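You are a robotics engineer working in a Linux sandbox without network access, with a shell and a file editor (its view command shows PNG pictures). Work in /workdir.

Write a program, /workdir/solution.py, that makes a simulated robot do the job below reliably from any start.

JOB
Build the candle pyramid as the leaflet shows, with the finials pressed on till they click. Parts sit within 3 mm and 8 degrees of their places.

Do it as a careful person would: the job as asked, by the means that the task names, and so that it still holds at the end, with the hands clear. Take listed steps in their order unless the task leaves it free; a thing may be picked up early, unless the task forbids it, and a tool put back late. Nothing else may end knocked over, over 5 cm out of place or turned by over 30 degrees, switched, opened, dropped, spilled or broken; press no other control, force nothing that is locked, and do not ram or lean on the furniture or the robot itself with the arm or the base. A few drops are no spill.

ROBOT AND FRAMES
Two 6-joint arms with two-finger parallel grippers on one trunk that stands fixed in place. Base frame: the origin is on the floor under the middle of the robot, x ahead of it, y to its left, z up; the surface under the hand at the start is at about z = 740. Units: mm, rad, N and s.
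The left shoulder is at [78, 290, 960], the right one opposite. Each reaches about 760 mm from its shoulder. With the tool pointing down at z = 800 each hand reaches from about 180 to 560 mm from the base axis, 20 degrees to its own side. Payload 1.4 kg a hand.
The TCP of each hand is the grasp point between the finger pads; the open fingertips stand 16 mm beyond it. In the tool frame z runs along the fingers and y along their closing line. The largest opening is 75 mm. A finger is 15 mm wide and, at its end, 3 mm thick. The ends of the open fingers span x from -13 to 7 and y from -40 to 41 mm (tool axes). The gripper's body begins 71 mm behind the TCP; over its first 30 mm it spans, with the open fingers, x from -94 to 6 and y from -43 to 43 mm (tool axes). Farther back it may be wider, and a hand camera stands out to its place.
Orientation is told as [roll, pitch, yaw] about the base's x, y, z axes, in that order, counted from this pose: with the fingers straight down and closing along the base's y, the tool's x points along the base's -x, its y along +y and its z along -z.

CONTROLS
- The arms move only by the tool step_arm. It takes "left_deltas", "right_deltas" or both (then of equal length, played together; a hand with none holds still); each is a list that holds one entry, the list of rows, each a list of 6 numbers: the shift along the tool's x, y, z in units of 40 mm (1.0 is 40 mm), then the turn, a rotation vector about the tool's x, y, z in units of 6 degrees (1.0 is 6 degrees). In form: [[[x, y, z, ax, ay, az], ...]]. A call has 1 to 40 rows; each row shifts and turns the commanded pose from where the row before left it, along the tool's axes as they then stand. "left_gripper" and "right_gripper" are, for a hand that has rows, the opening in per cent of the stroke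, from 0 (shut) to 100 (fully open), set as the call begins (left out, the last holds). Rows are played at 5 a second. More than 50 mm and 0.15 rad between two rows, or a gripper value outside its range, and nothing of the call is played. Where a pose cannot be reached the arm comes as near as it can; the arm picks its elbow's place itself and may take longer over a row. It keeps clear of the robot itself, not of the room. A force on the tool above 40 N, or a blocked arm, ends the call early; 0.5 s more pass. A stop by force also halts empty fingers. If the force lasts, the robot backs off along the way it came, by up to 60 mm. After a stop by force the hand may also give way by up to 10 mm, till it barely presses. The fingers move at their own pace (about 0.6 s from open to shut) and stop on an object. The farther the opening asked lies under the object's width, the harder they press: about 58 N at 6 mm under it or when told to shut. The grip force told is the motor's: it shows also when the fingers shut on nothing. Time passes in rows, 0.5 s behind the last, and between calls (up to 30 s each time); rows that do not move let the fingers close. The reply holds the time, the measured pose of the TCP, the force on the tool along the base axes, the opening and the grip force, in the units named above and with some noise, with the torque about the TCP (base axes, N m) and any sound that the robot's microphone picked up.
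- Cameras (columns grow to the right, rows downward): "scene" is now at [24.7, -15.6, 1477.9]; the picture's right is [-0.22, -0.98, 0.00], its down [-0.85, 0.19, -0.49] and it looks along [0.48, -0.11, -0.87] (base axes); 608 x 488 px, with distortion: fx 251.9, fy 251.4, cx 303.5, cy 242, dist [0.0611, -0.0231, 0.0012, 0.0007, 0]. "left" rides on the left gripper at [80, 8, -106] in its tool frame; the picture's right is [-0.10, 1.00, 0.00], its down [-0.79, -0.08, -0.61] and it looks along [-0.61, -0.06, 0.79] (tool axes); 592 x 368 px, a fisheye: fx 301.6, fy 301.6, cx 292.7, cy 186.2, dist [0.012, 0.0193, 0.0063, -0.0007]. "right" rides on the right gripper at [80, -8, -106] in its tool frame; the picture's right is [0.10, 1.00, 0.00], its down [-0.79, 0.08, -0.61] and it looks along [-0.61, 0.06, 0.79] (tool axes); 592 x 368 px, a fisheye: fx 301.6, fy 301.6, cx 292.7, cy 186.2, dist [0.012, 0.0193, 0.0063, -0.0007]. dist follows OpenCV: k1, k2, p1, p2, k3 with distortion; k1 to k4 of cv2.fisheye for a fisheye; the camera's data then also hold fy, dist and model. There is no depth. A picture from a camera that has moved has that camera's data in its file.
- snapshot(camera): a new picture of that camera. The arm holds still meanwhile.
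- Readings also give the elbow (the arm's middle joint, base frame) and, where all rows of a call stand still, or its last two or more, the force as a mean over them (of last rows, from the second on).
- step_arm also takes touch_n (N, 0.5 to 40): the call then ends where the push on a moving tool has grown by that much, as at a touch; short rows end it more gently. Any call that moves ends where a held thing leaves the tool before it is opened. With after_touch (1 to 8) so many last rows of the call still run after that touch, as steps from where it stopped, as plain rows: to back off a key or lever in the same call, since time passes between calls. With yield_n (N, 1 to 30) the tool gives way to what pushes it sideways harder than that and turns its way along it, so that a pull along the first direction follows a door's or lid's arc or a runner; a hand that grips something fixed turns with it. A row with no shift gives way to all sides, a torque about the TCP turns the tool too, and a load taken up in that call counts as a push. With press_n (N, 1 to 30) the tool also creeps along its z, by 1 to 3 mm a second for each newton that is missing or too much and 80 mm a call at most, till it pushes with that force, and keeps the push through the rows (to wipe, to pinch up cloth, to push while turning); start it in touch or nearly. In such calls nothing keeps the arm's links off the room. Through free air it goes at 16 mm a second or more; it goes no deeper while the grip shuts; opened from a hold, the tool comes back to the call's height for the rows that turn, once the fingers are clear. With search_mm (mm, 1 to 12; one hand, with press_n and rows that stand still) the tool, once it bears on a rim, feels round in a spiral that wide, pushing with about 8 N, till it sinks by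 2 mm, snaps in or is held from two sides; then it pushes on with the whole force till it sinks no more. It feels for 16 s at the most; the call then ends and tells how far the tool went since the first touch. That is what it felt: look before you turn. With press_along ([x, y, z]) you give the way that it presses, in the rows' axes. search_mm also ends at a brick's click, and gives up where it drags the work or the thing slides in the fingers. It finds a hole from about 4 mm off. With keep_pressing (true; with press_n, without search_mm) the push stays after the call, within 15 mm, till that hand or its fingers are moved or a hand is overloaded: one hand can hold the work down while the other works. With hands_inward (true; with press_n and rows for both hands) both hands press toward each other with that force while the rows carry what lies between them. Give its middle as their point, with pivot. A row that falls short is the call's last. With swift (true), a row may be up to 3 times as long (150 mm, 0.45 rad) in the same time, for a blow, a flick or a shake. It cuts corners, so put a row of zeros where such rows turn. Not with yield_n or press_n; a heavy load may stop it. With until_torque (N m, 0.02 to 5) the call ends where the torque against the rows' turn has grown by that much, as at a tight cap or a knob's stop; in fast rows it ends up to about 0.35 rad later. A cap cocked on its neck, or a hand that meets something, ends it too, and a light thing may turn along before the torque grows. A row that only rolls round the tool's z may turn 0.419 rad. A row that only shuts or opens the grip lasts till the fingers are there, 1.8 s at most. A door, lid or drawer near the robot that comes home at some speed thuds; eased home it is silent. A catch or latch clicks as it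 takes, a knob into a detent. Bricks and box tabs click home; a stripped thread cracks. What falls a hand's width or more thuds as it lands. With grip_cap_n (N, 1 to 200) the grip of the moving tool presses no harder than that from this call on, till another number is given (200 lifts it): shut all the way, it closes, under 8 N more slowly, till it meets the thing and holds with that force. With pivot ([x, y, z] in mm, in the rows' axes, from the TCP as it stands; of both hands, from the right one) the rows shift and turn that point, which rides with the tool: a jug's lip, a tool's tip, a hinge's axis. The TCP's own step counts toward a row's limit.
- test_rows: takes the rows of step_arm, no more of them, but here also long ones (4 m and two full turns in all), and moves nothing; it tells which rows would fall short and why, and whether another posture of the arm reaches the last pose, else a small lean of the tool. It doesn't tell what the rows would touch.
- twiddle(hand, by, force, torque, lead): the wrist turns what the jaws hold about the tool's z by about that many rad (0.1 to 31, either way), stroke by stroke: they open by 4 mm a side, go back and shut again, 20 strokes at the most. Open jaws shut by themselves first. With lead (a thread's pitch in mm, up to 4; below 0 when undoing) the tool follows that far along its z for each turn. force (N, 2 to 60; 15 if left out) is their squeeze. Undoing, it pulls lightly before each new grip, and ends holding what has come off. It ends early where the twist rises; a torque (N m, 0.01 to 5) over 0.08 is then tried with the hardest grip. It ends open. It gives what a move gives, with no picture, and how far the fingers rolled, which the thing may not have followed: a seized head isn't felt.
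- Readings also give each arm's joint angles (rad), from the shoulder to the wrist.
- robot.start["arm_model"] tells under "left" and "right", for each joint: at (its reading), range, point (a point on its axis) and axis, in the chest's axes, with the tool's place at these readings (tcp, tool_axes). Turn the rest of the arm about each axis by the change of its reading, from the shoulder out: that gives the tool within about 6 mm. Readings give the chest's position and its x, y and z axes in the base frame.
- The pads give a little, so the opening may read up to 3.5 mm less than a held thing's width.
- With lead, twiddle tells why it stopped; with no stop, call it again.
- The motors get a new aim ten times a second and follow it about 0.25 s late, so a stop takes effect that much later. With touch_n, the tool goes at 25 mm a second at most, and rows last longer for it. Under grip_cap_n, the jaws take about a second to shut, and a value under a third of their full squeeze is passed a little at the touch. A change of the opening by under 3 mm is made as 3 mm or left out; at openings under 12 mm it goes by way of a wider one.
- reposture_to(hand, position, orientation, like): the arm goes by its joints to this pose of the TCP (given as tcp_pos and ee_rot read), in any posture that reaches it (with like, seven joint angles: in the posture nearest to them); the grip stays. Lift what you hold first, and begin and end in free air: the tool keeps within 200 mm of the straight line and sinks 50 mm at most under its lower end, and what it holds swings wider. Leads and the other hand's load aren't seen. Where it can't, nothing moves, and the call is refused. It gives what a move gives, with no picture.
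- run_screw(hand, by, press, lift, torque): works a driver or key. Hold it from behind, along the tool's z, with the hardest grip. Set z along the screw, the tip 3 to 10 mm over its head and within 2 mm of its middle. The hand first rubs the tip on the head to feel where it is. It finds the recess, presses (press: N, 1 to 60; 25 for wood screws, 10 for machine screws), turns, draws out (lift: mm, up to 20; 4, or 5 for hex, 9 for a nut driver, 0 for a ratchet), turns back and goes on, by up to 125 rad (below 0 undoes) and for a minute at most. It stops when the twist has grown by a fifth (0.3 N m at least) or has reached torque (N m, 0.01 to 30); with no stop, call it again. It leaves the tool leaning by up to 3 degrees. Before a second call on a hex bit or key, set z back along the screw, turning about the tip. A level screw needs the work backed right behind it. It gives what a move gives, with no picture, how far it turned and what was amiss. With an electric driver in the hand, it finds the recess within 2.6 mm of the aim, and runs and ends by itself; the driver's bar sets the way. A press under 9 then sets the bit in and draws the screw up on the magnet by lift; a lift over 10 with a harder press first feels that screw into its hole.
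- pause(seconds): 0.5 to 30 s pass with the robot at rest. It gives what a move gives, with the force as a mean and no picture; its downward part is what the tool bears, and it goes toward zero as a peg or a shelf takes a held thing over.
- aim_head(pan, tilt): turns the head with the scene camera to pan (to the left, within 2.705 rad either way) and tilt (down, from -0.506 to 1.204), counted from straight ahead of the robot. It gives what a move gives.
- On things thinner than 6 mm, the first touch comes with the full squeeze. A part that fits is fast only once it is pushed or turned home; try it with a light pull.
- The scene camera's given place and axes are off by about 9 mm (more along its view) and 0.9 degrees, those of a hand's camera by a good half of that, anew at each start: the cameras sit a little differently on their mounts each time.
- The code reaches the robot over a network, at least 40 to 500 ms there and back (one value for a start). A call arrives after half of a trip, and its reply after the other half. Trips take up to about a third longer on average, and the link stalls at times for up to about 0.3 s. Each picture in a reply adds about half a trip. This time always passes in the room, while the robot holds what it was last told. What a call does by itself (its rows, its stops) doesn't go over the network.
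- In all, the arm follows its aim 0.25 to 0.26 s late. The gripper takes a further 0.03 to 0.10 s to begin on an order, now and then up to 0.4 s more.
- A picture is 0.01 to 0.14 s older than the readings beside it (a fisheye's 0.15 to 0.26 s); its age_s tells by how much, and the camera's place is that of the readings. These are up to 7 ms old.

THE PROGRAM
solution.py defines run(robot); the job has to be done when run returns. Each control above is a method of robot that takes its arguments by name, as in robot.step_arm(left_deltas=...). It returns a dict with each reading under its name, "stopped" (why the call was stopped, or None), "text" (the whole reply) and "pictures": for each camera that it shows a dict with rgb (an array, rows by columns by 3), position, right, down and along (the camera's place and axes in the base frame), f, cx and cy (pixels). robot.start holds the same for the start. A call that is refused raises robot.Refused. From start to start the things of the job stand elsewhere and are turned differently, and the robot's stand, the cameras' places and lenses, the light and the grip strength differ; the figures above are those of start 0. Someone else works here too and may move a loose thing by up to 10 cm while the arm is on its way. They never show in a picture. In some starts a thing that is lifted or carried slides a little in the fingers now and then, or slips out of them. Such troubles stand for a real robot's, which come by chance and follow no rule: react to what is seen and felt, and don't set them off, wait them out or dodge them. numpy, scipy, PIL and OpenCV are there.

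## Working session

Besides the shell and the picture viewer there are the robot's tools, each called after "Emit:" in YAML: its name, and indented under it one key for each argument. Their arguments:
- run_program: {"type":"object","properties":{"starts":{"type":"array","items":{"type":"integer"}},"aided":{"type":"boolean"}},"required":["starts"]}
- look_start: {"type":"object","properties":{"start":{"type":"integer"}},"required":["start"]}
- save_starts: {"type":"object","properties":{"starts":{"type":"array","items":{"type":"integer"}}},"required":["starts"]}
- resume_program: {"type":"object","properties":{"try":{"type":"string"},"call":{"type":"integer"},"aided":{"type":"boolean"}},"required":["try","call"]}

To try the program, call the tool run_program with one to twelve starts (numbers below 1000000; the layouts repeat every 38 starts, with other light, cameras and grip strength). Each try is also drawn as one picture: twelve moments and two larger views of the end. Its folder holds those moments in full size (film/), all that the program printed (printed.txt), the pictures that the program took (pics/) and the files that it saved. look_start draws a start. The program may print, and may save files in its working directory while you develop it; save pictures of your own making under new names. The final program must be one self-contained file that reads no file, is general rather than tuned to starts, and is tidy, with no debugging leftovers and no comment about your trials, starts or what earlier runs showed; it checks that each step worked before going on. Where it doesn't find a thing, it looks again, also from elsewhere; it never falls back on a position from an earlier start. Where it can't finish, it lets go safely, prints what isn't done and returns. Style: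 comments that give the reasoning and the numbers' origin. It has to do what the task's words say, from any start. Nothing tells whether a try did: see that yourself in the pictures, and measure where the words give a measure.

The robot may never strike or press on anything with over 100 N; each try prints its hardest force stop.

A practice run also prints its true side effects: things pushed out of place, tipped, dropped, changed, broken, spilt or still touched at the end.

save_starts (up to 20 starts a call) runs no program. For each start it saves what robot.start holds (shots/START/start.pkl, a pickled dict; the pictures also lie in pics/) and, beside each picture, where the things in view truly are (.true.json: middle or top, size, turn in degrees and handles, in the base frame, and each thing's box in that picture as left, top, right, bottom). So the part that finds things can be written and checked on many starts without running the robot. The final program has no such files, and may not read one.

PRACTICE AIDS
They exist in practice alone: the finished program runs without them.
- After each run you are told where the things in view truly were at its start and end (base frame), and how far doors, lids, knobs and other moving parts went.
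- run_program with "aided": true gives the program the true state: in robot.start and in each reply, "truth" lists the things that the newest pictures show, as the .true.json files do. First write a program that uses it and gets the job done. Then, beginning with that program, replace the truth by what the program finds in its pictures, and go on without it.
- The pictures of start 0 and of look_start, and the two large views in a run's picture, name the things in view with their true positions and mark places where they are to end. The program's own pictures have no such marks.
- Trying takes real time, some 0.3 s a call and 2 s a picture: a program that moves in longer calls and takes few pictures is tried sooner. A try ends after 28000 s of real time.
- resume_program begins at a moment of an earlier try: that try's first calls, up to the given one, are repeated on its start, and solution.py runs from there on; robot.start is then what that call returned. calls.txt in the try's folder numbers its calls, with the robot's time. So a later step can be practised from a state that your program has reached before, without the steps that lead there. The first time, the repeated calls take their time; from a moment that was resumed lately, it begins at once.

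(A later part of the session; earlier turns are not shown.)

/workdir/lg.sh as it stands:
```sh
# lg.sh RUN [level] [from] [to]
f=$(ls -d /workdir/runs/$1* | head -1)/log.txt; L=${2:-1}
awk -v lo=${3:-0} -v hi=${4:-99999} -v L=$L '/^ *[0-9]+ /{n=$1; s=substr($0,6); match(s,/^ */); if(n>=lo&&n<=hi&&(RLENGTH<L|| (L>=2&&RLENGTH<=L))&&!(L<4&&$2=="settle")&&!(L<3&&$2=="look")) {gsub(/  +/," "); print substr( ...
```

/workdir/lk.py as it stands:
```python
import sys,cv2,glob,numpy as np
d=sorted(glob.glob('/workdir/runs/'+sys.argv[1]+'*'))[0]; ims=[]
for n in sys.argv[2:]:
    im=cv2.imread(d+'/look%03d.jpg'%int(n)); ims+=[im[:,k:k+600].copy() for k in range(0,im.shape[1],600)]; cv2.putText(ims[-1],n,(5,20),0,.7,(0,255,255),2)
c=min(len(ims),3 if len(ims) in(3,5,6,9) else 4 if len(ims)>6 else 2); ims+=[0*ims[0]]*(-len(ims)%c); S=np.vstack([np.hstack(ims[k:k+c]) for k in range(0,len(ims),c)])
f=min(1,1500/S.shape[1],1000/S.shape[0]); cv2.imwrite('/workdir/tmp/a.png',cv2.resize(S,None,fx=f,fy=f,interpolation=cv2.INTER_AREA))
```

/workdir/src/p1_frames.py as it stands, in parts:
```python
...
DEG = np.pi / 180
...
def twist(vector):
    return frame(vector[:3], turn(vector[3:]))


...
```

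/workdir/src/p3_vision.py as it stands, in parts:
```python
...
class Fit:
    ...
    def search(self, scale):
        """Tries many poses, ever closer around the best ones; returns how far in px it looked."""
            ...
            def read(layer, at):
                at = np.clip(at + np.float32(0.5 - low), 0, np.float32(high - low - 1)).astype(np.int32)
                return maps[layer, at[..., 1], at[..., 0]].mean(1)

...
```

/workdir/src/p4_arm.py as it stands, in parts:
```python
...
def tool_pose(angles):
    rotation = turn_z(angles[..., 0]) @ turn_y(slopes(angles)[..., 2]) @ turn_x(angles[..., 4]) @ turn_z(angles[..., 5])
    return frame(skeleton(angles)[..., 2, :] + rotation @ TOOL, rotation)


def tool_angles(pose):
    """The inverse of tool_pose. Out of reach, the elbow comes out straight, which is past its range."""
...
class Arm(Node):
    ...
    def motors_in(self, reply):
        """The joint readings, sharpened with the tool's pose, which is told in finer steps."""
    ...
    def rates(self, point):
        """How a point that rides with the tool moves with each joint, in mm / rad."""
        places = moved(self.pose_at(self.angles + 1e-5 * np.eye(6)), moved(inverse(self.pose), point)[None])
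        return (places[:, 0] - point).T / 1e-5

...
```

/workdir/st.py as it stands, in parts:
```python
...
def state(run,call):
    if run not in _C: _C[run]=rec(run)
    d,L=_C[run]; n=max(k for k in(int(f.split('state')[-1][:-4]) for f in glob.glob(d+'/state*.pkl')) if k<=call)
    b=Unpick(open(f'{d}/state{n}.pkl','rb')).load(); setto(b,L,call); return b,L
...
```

```bash
cd /workdir && cat >> st.py <<'EOF'
import re
def commanded(L,a):
    """call -> joint aims of its rows, by adding up the rows"""
    P=tool_pose(a.motors_in(L[0][2])); out={}
    for i,(n,k,r) in enumerate(L):
        if a.name+'_deltas' not in k: continue
        m=re.search(r'row (\d+):[^)]*short by ([\d.]+) mm and ([\d.]+) rad',r['text']); out[i]=[]
        for j,row in enumerate(k[a.name+'_deltas'][0]):
            row=np.array(row)*np.repeat([40,6*DEG],3)
            if m and j+1==int(m[1]): P=P@twist(row*(1-float(m[2])/np.linalg.norm(row[:3]))); out[i]+=[tool_angles(P)]*2; break
            P=P@twist(row); out[i].append(tool_angles(P))
        if r['stopped']: P=tool_pose(a.motors_in(r))
    return out
EOF
cat > tmp/t18.py <<'EOF'
exec(open('/workdir/st.py').read())
b,L=state('034_start13',810); a=b.arms[0]; C=commanded(L,a)
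for c in [c for c in C if c>=725][::4]+[809,810]:
    r=L[c][2]; m=a.motors_in(r); print(c,(m*1000).round().astype(int),((C[c][-2]-m)*1000).round().astype(int),np.round(r['left_wrist_force']).astype(int))
EOF
python tmp/t18.py
```

```text
726 [ 700   95 1658 1189   -2   -7] [ 16 -35  36  10 -18 -10] [-1 -1 -2]
732 [ 238 -109 2472  255  -67 -103] [-28  -6  12   9  -8   2] [ 0 -2  0]
737 [ 232  -46 2504  153  -73 -115] [  3  18  -5 -30 -10   3] [-2 -1 -1]
742 [ 237   94 2583  -75  -70 -115] [ -2  26  13 -52  28   1] [ 1 -2 -1]
746 [ 241  101 2583  -75  -57 -110] [-39  -2  13 -30  -9   4] [ 2 -1 -2]
750 [ 240  101 2583  -75  -57 -103] [-46  -2  13 -29 -10   3] [ 2 -2  0]
754 [ 240  101 2583  -75  -59  -96] [-55  -2  13 -29  -8   5] [ 2 -1 -2]
759 [ 263  -76 2483  194  -56  -91] [ -1 -22  -3  15  -9   3] [ 2 -2  0]
763 [-306  627 1537  442  -52  -75] [-84 -49  -5 -23 -11   1] [-2  1 -2]
767 [-310  612 1545  442  -52  -75] [-44 -18  -4 -23 -11   1] [-1  1  0]
771 [-309  619 1545  436  -52  -75] [-50  -8  10 -24 -11   1] [ 4 -1  0]
775 [-304  625 1568  409  -54  -75] [-59  18  12 -34  -9   1] [ 0  0 -1]
779 [-305  626 1581  398  -59  -84] [-66 -26  -4 -31 -10   1] [-1  0  0]
783 [-302  618 1585  398  -59  -84] [-74 -20  10 -22 -10   1] [2 0 1]
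787 [-306  619 1585  393  -73  -84] [-80  -5   5 -21  -8   0] [-2  1 -2]
797 [-343  622 1569  436 -120 -190] [-85  16  -7 -10  20 -12] [3 0 1]
801 [-341  622 1569  429 -106 -188] [-91  17   4 -21  11  -1] [0 1 0]
805 [-340  623 1569  428 -111 -188] [-97  -3   4 -21   4  -1] [0 1 0]
809 [-335  622 1569  428 -113 -185] [-109   -3    4  -21    3   -1] [ 2 -1 -1]
809 [-335  622 1569  428 -113 -185] [-109   -3    4  -21    3   -1] [ 2 -1 -1]
810 [-516  642 1592  393 -107 -197] [-19  38  25 -50  23 -18] [2 3 6]
```

```bash
cd /workdir && for s in 0 1 3 13 16 18 22 28; do echo -n "$s: "; grep "settle 13" runs/034_start$s/log.txt | awk '{print $1}' | tr '\n' ' '; echo "/ $(grep -c settle runs/034_start$s/log.txt)"; done; bash lg.sh 034_start1 2 43 | grep -v CHECKP | cut -c1-120 | head -60
```

```text
0: 760 / 167
1: 202 / 71
3: 98 259 276 310 327 362 388 / 109
13: 271 755 774 789 809 / 123
16: 216 497 513 529 650 / 94
18: 372 388 / 68
22: 787 883 979 1071 1156 / 210
28: 919 1108 1124 1153 1169 1185 1201 1217 1238 1254 1279 1295 1311 / 194
 43 find wide rack 0.76/0.55@[361, 174, 752] 0.51/0.38@[675, 390, 752]
 43 find leaflet 0.73/0.00@[820, -82, 877] 0.73/0.00@[820, -82, 877]
 43 find candle 0.93/0.00@[336, 247, 777] 0.91/0.00@[333, 150, 777] 0.91/0.00@[335, 199, 777] 0.89/0.00@[333, 103, 777] 
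 43 find pillar 0.71/0.00@[388, 149, 822] 0.67/0.00@[390, 245, 822] 0.67/0.00@[389, 198, 822] 0.67/0.00@[387, 101, 822] 
 43 find fan shaft 0.62/0.00@[373, -218, 825] 0.11/0.00@[355, -30, 825]
 43 find tree 0.69/0.60@[312, -177, 767] 0.68/0.57@[344, -308, 767] 0.63/0.61@[677, -15, 767] 0.61/0.58@[578, -345, 767]
 43 find finial 0.87/0.67@[304, -64, 748] 0.81/0.71@[497, -351, 748] 0.86/0.65@[382, -333, 748] 0.77/0.68@[321, -352, 74
 43 base move base [-14.14 14.14 0. ] -14.00 11.12 4.13
 43 base move base [-20. 0. 0.] -14.00 9.03 4.13
 43 base move base [-14.14 -14.14 0. ] -14.00 7.49 4.12
 43 base move base [0. 0. 0.] -28.00 4.69 4.17
 43 base move base [0. 0. 0.] 28.00 3.74 4.16
 43 base move base [-20. 0. 0.] -28.00 3.18 4.16
 43 base move base [-40. 0. 0.] -28.00 2.70 4.16
 43 base move base [-40. 0. 0.] 28.00 2.40 4.15
 43 base move base [0. 0. 0.] -42.00 2.16 4.24
 43 base move base [0. 0. 0.] 42.00 1.99 4.22
 45 TROUBLE the base lies otherwise than it seemed
 46 base move base [0. 0. 0.] -14.00 9.36 4.12
 46 base move base [0. 0. 0.] 14.00 5.60 4.12
 46 base move base [-14.14 14.14 0. ] 14.00 3.85 4.12
 46 base move base [-20. 0. 0.] 14.00 3.64 4.12
 46 base move base [0. 0. 0.] -28.00 2.71 4.16
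 46 base move base [-14.14 14.14 0. ] 28.00 2.08 4.15
 46 base move base [-20. 0. 0.] 28.00 2.04 4.15
 58 base now [489.16 -14.88 740.09] -160.01
 58 base move base [0. 0. 0.] 14.00 1.79 4.12
 69 base now [490.71 -17.87 740.25] -149.08
 69 FETCH turntable for [490.87 -17.91 763.45] cost 1.80
 69 pick [ 468.43 -269.84 753.39] tilt 0 right 0.90 [ 0.5 0. -0.87]
 79 deliver SEAT [489.93 -17.78 776.89] 3.23 [ 0.43 0.26 -0.86]
 106 RESULT [-0.07 -0.42 0.49] 0.14
 107 FETCH tree for [516.42 -2.71 764.36] cost 1.95
 107 pick [ 577.53 -344.99 767.13] tilt 0 right 0.87 [ 0.5 -0. -0.86]
 120 deliver SEAT [516.42 -2.71 791.51] 2.00 [ 0.25 0.44 -0.86]
 154 RESULT [0.22 0.29 0.47] 0.31
 155 FETCH tree for [505.85 -43.47 764.46] cost 3.02
 155 pick [ 312.29 -177.43 767.17] tilt 0 left 1.09 [ 0.36 -0.44 -0.82]
 173 deliver SEAT [505.69 -43.85 791.74] 1.92 [ 0.45 -0.36 -0.82]
 217 RESULT [0.13 0.13 0.37] 0.53
 219 FETCH tree for [476.09 8.75 764.82] cost 3.21
 219 pick [ 344.23 -308.34 767.19] tilt 0 right 1.04 [ 0.57 -0. -0.82]
 232 deliver SEAT [476.22 8.75 791.97] 1.86 [-0. 0.58 -0.81]
 259 RESULT [-0.41 0.36 0.34] 0.68
 260 FETCH tree for [465.43 -32.96 765.04] cost 9.01
 260 pick [677.21 -14.85 767.12] tilt 0 right 6.27 [ 0.53 0.63 -0.57]
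 275 deliver SEAT [465.55 -33.27 792.19] 1.07 [ 0.39 0.75 -0.53]
 282 TROUBLE the tree has slid in the fingers
 286 deliver SEAT [464.34 -32.98 792.21] 2.38 [ 0.89 0.01 -0.46]
 306 RESULT [ 0.27 -0.54 0.19] 0.29
 307 SPIN 0.24
 307 FETCH pillar for [547.51 -30.52 748.08] cost 1.85
 307 pick [387.02 101.07 822.46] tilt 0 right 0.89 [ 0.39 0.51 -0.77]
 317 deliver SEAT [548.16 -30.82 817.57] 0.94 [ 0.54 0.33 -0.77]
 340 RESULT [-0.01 0. 0.39] 0.59
 341 FETCH pillar for [504.63 39.37 748.97] cost 1.79
 341 pick [390.12 245.47 822.41] tilt 1 left 0.89 [ 0.63 -0.11 -0.77]
 352 deliver SEAT [505.12 38.95 818.39] 0.84 [ 0.59 -0.2 -0.78]
 376 TROUBLE the pillar is not where it was expected
 380 FETCH pillar for [504.42 39.54 749.14] cost 1.99
```

```bash
cd /workdir && bash lg.sh 034_start1 3 352 | grep -v CHECKP | cut -c1-110 | head -70 | awk 'NR<16 || !/look|miss/'; python lk.py 034_start1 $(bash lg.sh 034_start1 3 352 377 | awk '$2=="look"{print $3}' | tail -3)
```

```text
 352 look 55 va78 tu82 pi82 arm [ 0.2 -0.3 -0.3]
 352 deliver SEAT [505.12 38.95 818.39] 0.84 [ 0.59 -0.2 -0.78]
 357 observer [ -65.68 -245.12 118.33] 0.45 439 124
 360 look 56 va91 ba78 pi90 | tu73 va75 ba76 pi69 arm [-0.5 -1. -0.7]
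 367 look 57 va90 ba79 pi88 | tu74 va74 ba76 pi74 arm [ 0.1 -0.3 -0.3]
 367 miss [-0.2 -0.18] h 4.31 [-0.29 0.45 -0. ]
 368 dipped [-0.77 0.31 -2.33]
 370 look 58 va88 ba74 pi89 | tu73 va76 ba76 pi78 arm [-0.1 -0. -0.1]
 370 seen [-0.84 0.19 -2.05]
 371 lowered [ 4.97 -3.35 10.85]
 376 look 59 va91 ba77 pi21 | tu73 va77 ba71 pi21 arm [-0.4 -0. 0.9]
 376 TROUBLE the pillar is not where it was expected
 380 FETCH pillar for [504.42 39.54 749.14] cost 1.99
 380 pick [505.01 38.87 818.64] tilt 1 right 0.98 [ 0.48 0.6 -0.64]
 383 look 60 va87 pi16 arm [0.4 0.8 0.4]
 383 TROUBLE the pillar is not where it was seen
 422 find pillar 0.24/0.00@[407, 118, 822] 0.18/0.00@[336, 247, 823]
 422 find pillar 0.48/0.40@[595, 169, 749] 0.41/0.42@[596, 168, 749]
 422 FETCH pillar for [504.42 39.54 749.14] cost 1.79
 422 pick [389.96 197.03 822.51] tilt 1 left 0.89 [ 0.61 -0.18 -0.77]
 431 at grasp [ 0.13 0.58 -0.51]
 432 opening 16.50 18 [75.26 0.02 93.61]
 434 deliver SEAT [504.56 38.41 818.53] 1.39 [ 0.23 -0.6 -0.77]
 441 observer [-264.55 -70.89 58.22] 0.46 406 227
 450 dipped [ 1.19 -0.3 0.6 ]
 451 dipped [ 2.14 -1.09 -0.21]
 453 seen [ 2.32 -1.09 -0.06]
 462 dipped [ 0.68 -0.58 1.25]
 463 dipped [ 2.26 -1.53 -0.28]
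 465 seen [ 2.55 -1.62 -0.25]
 475 dipped [ 1.29 -1.15 -0.01]
 476 dipped [ 2.26 -1.7 -0.96]
 478 seen [ 2.74 -1.59 -0.9 ]
 485 dipped [ 1.6 -0.29 0.1 ]
 486 dipped [ 2.2 -0.96 -0.38]
 488 seen [ 2.37 -0.97 -0.13]
 489 TROUBLE the pillar does not go in
 491 deliver station [668. 4. 809.5] inf [ 0.61 -0.22 -0.76]
 491 TROUBLE2 there is no place for the pillar
 491 deliver station [668. 4. 809.5] inf [ 0.61 -0.22 -0.76]
 491 TROUBLE2 there is no place for the pillar
 491 deliver station [668. 4. 809.5] inf [ 0.61 -0.22 -0.76]
 491 TROUBLE2 there is no place for the pillar
<run_path>.Trouble: an arm cannot get clear
```

View /workdir/tmp/a.png

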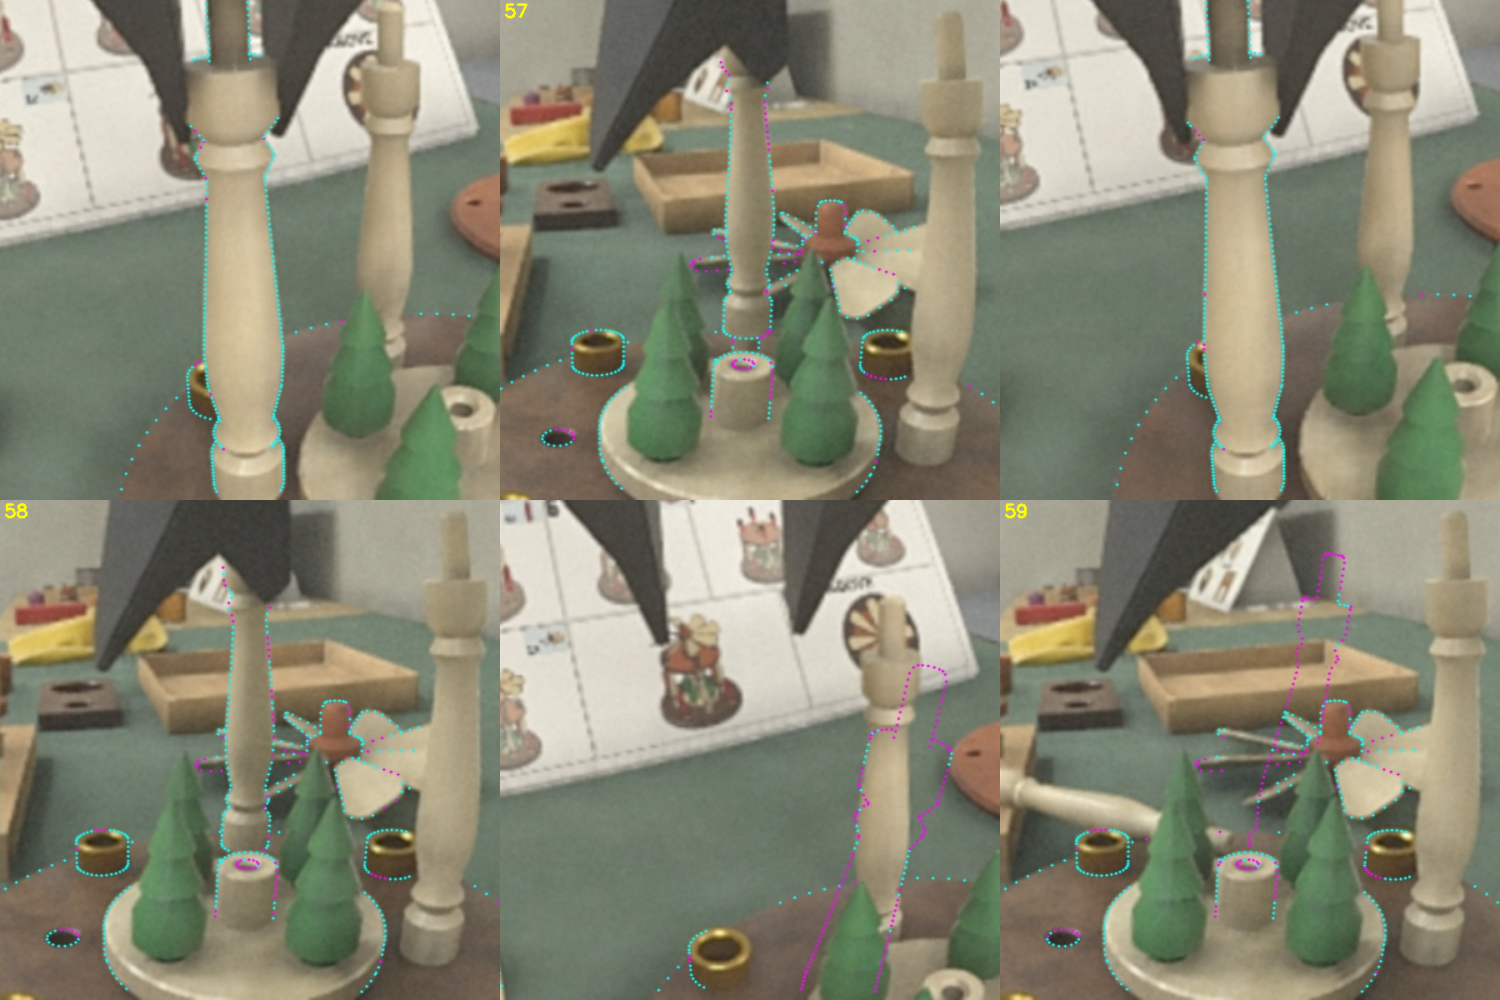

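```bash
cd /workdir && cat > ins.py <<'EOF'
import sys,glob,re,numpy as np
R={}
for f in sorted(glob.glob(f'/workdir/runs/{sys.argv[1]}*/log.txt')):
    s=f.split('start')[1].split('/')[0]; cur=None; kind='?'
    for l in open(f):
        w=l.split(); v=[float(x) for x in re.findall(r'-?\d+\.\d*',l)]
        if len(w)<2: continue
        if w[1] in('FETCH','CLEAR'): kind=w[2]
        if w[1]=='deliver' and w[2]=='SEAT': cur=[s+':']; R.setdefault(kind,[]).append(cur)
        if cur is None: continue
        if w[1]=='miss': cur.append('.')
        if w[1]=='dipped': cur.append('v')
        if w[1]=='seen': cur.append('%.1f/%.1f'%(-v[2],np.hypot(*v[:2])))
        if w[1]=='lowered': cur.append('L%.0f/%.0f'%(v[2],np.hypot(*v[:2])))
        if w[1]=='RESULT': cur.append('' if np.linalg.norm(v[:3])<2.5 else 'BAD%.0f'%v[2]); cur=None
        if w[1]=='TROUBLE': cur.append('T'); cur=None
for k,v in R.items():
    if len(sys.argv)<3 or k in sys.argv[2:]: print(k,' '.join(''.join(c) for c in v))
EOF
python ins.py 034; cat > tmp/t18.py <<'EOF'
exec(open('/workdir/st.py').read())
b,L=state('034_start1',371); a=b.arms[0]; C=commanded(L,a); print(a.leads.T*1000)
m0=a.motors_in(L[365][2])
for c in (368,371):
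    r=L[c][2]; m=a.motors_in(r); print(c,((m-m0)*1000).round().astype(int),((C[c][-2]-m0)*1000).round().astype(int),np.round(r['left_wrist_force']).astype(int))
print(a.rates(a.place-[0,0,115]).round())
EOF
python tmp/t18.py
```

```text
turntable 0:.v2.1/0.9L6/2 1:.v3.6/0.6 13:.vv2.1/0.5L7/2 16:.vv1.5/0.9L6/2 18:..v2.6/0.6L5/1 22:.vv1.4/1.3.vv2.1/0.8L6/1 28:.v2.5/0.5L5/1 3:..v2.2/0.6L5/1
tree 0:.v2.0/0.5 0:.v2.3/0.5 0:.vv0.1/0.3.v2.9/0.8 0:.v3.8/1.4 1:..vv0.9/0.4 1:..v2.6/0.4 1:.vv2.7/0.2 1:T 1:.vv2.9/0.9 13:.vv3.1/0.3 13:...v2.7/0.4 13:..vv4.3/0.7 13:...vv0.5/0.7....vv2.5/0.1 16:..v2.8/0.6 16:.v3.3/0.3 16:T 16:T 16:T 16:..vv3.2/0.3 16:.v3.6/1.1 18:.v2.2/0.4 18:.v1.0/0.9.v2.0/1.6 18:..v1.5/1.5..vv4.2/1.6 18:T 18:.vv3.2/1.9 22:..v2.4/0.4 22:..v3.8/0.1 22:.v3.7/0.6 22:..v2.2/2.4.v2.3/1.8 28:.vv0.8/0.2 28:.vv1.2/0.2 28:.vv0.2/5.7......v5.9/2.2 28:..v0.9/1.4.vv1.0/0.2 3:.vv2.4/0.2 3:.v2.3/0.4 3:..v2.9/0.7 3:T 3:T 3:....vv0.1/2.0..vv-0.4/1.8..vv-1.9/1.5..vv-0.7/1.6T 3:.vv-1.3/1.1.vv-1.6/0.4..vv-1.0/0.6.vv-0.4/0.5T 3:..vv-1.2/2.1...vv0.0/0.1.vv-0.1/0.2.vv-0.2/0.3T 3:..vv-0.9/0.4..vv-0.1/0.6..vv-0.2/0.6.vv-0.1/0.9T 3:.vv-1.1/2.1.vv-0.7/0.8.vv-1.1/0.6.vv-1.1/1.2T
pillar 0:....vv0.7/2.8.v2.3/1.0L2/0 0:...v1.9/0.5L1/1 0:.vv2.2/0.9L9/3 0:.v2.4/0.6L9/1 1:.v2.3/0.4L1/1 1:.v2.0/0.9L11/6T 1:.vv0.1/2.6.vv0.2/3.0.vv0.9/3.2.vv0.1/2.6T 13:.v2.4/1.0L9/2 13:.vv1.2/0.8.v1.4/0.7..vv1.2/0.9.vv1.4/0.8T 13:.v2.2/0.4L10/1 13:.v2.4/0.2L9/4 13:.vv2.2/1.2L9/1 16:...v2.3/0.9L10/2 16:..vv1.5/1.3.vv2.1/0.6L1/0 16:.v3.0/0.5L0/0 18:..vv2.3/0.6L4/1 18:.v2.3/1.0L-0/1 18:T 22:...v2.0/1.2L0/1 22:...v2.7/0.7L9/1 22:.vv2.3/0.6L2/0 22:.v2.4/0.8L0/0 28:..v1.7/1.1L2/0 28:..v2.0/0.5L9/2 28:.v1.8/1.2L2/1 28:.vv1.6/1.4L11/3
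candle 0:.vv1.2/0.1L8/1 0:.vv1.2/0.8.vv0.2/1.1.v2.6/0.1L7/1 0:.vv2.3/0.0L6/1 0:.v1.9/0.3L4/1 13:.vv0.8/0.4L10/2 13:..vv1.6/0.6L7/1 13:T 22:..vv1.8/0.3L8/1 22:..vv1.2/0.6L5/0 22:.v2.2/0.1L5/0 22:..v2.7/0.6L3/0 28:.vv1.2/0.2L8/0 28:.vv1.2/0.5L9/0 28:..vv2.5/0.3L5/0 28:.vv1.4/0.7.v2.4/0.2L4/0
crown 0:.vv1.5/0.3L4/2 22:..v3.7/0.6L2/1 28:.v2.3/0.5L3/1
finial 0:..v4.3/0.2 0:.v6.3/0.2 0:.v3.2/1.7 0:.v4.4/0.5 22:..v4.3/0.7 22:...v2.8/0.8 22:...v5.5/0.5 22:.v5.5/0.5 28:.v3.0/1.4 28:..v3.5/0.7 28:..v2.9/2.0 28:......vv-3.6/4.6......v3.5/22.1......vv-6.7/8.3......vv1.6/7.0T
fan 0:.v5.7/1.4.vv1.8/0.5 22:..v6.8/0.7...v1.8/1.1
vane 0:..v3.2/1.0L-1/1 22:..vv0.3/2.0....vv0.5/2.6....vv0.7/3.2..v1.7/1.7L2/1
[[ 2.24 -4.06  1.31 -3.3   1.54 -2.55]
 [13.54 23.94 14.93 24.03 17.44 15.24]]
368 [-1 14 -1  0 -2  0] [  3  43  -1 -10  -7  -8] [-3  2 -2]
371 [  0  17   0 -23  -2   0] [  2  62  -2 -43  -8  -8] [-4  2  2]
[[ 267. -168. -349. -275. -127.   40.]
 [ 452.  106.  220.  173. -218.  109.]
 [   0. -506. -350. -114.  -11.   -0.]]
```

```bash
cd /workdir && bash lg.sh 034_start16 2 43 | grep -vE "CHECKP|base move|RESULT|FETCH| 43 " | cut -c1-125 | sed -n '7,70p'; bash lg.sh 034_start28 2 1016 | cut -c1-125; tail -22 runs/034_start28/log.txt | head -8 | cut -c1-120
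```

```text
 142 deliver SEAT [511.42 -62.29 791.35] 1.44 [ 0.36 0.23 -0.9 ]
 170 pick [274.03 -0.14 756.91] tilt 66 right 7.75 [ 0.19 -0.02 -0.98]
 183 deliver SEAT [ 482.91 -113.86 791.69] 0.95 [ 0.57 0.72 -0.39]
 190 TROUBLE the tree has slid in the fingers
 193 deliver SEAT [ 483.19 -113.63 791.5 ] 2.40 [ 0.73 -0.57 -0.38]
 196 TROUBLE the left arm stopped: a row fell short
 199 deliver SEAT [ 483.19 -113.63 791.5 ] 3.82 [ 0.29 0.88 -0.37]
 219 TROUBLE the tree has slid in the fingers
 221 deliver station [ 574.49 -125.21 790.01] 0.84 [ 0.73 0.2 -0.66]
 274 pick [ 571.42 -127.12 786.52] tilt 11 right 1.36 [ 0.49 -0.05 -0.87]
 283 deliver SEAT [ 482.54 -114.32 791.3 ] 3.88 [ 0.57 0.31 -0.76]
 313 pick [ 261.15 -339.38 749.24] tilt 101 right 13.54 [ 0.28 0.29 -0.92]
 324 deliver station [432.86 -39.94 791.74] 1.19 [ 0.27 0.83 -0.5 ]
 340 pick [430.24 -45.4 788.4 ] tilt 7 right 0.88 [ 0.21 0.23 -0.95]
 353 deliver SEAT [471.4 -73.19 791.98] 1.78 [ 0.38 -0.07 -0.92]
 378 SPIN -1.48
 378 pick [326.72 37.1 822.61] tilt 1 right 0.89 [ 0.39 0.51 -0.77]
 389 deliver SEAT [553.57 -72.05 817.1 ] 0.85 [ 0.6 0.23 -0.77]
 429 pick [335.24 84.84 822.58] tilt 1 right 0.85 [ 0.28 0.41 -0.87]
 439 deliver SEAT [ 514.51 -143.12 816.78] 1.24 [ 0.48 0.1 -0.87]
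 480 pick [351.69 179.77 822.7 ] tilt 1 left 0.89 [ 0.59 -0.23 -0.77]
 531 TROUBLE the fingers shut to 0 mm on the pillar
 533 pick [343.69 132.19 822.68] tilt 1 right 0.90 [ 0.23 0.6 -0.77]
 543 deliver SEAT [480.76 -30.9 818.16] 0.83 [ 0.55 0.33 -0.77]
 571 pick [353.72 179.86 822.75] tilt 2 right 0.96 [ 0.36 0.65 -0.66]
 575 TROUBLE the pillar is not where it was seen
 614 find pillar 0.16/0.00@[344, 133, 822] 0.13/0.00@[336, 86, 822]
 614 find pillar 0.34/0.49@[577, -490, 749] 0.33/0.44@[592, -488, 749]
 614 find pillar 0.32/0.39@[324, -196, 771] 0.29/0.39@[288, -208, 771]
 614 find pillar 0.47/0.41@[284, -202, 758] 0.23/0.46@[592, -508, 758]
 629 base now [ 338.27 -152.8 740.25] 3.09
 629 pick [ 284.36 -202.43 757.79] tilt 90 right 1.93 [ 0.03 -0.34 -0.94]
 633 TROUBLE the pillar lies otherwise than it seemed
 658 HEARD thud None
 666 TROUBLE the left arm stopped: a row fell short
 705 gone long rack [ 260.76 -153.06 752.77] 0.32
 705 gone fan shaft [ 270.39 -242.34 824.98] 0.06
 705 gone finial [369.07 -77.14 748.5 ] 0.35
 705 gone finial [242.43 -98.91 748.54] 0.08
 705 gone pillar [ 319.82 -196.81 757.82] 0.01
 705 find long rack 0.59/0.66@[209, -184, 752] 0.60/0.57@[209, -185, 752]
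 705 find pillar 0.21/0.00@[344, 133, 823] 0.20/0.00@[336, 86, 822]
 705 find fan shaft 0.16/0.00@[208, -279, 824] 0.11/0.00@[210, -90, 826]
 705 find finial 0.75/0.72@[391, -72, 749] 0.46/0.44@[365, 290, 748] 0.44/0.40@[413, 411, 748]
 705 find pillar 0.33/0.48@[577, -490, 749] 0.32/0.43@[500, -492, 749]
 705 find fan shaft 0.35/0.37@[352, 366, 746] 0.15/0.45@[412, -120, 746]
 705 find pillar 0.33/0.38@[651, 387, 771] 0.28/0.39@[656, 408, 771]
 705 find fan shaft 0.22/0.41@[464, -88, 768] 0.28/0.33@[660, 328, 768]
 705 find pillar 0.38/0.42@[515, 133, 758] 0.33/0.43@[509, 132, 758]
 705 find fan shaft 0.45/0.38@[655, -92, 755] 0.32/0.40@[409, -122, 755]
 705 find pillar 0.28/0.35@[288, 240, 780] 0.20/0.36@[540, 120, 780]
 705 find pillar 0.27/0.28@[448, -512, 888] 0.26/0.23@[532, -100, 888]
 705 TROUBLE no part for this step can be got at
<run_path>.Trouble: no part for this step can be got at
RuntimeError: stop
1016 CHECKPOINT finial t=2264 cpu=241 mem=346
1016 FETCH finial for [451.91 -72.1 880.07] cost 7.97
1016 pick [ 407.58 -185.81 748.44] tilt 95 right 3.78 [ 0.46 0.2 -0.87]
1036 deliver SEAT [449.72 -71.76 895.18] 2.18 [ 0.64 -0.62 -0.45]
1111 HEARD pop None
1112 HEARD snap None
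1318 TROUBLE the finial does not go in
<run_path>.Trouble: an arm cannot get clear
1297    miss [4.94 6.51] h -1.07 [ 3.   -2.26 -0.  ]
1311     settle 13 [-3.09 -4.97  5.79] [ 3.1  -1.54 -0.1 ]
1313   look 189 lo89 pi48 cr70 fi65 | lo80 pi12 cr44 fi64 arm [-0.3 -0.4 -0.1]
1313    miss [2.48 7.44] h -1.51 [ 3.   -1.87  0.  ]
1314    dipped [ 2.38  7.06 -1.92]
1315    dipped [ 3.09  6.37 -2.03]
1317   look 190 lo88 pi39 cr70 fi64 | lo82 pi20 cr47 fi72 arm [-0.   0.  -0.5]
1317    seen [ 2.16  6.62 -1.6 ]
```

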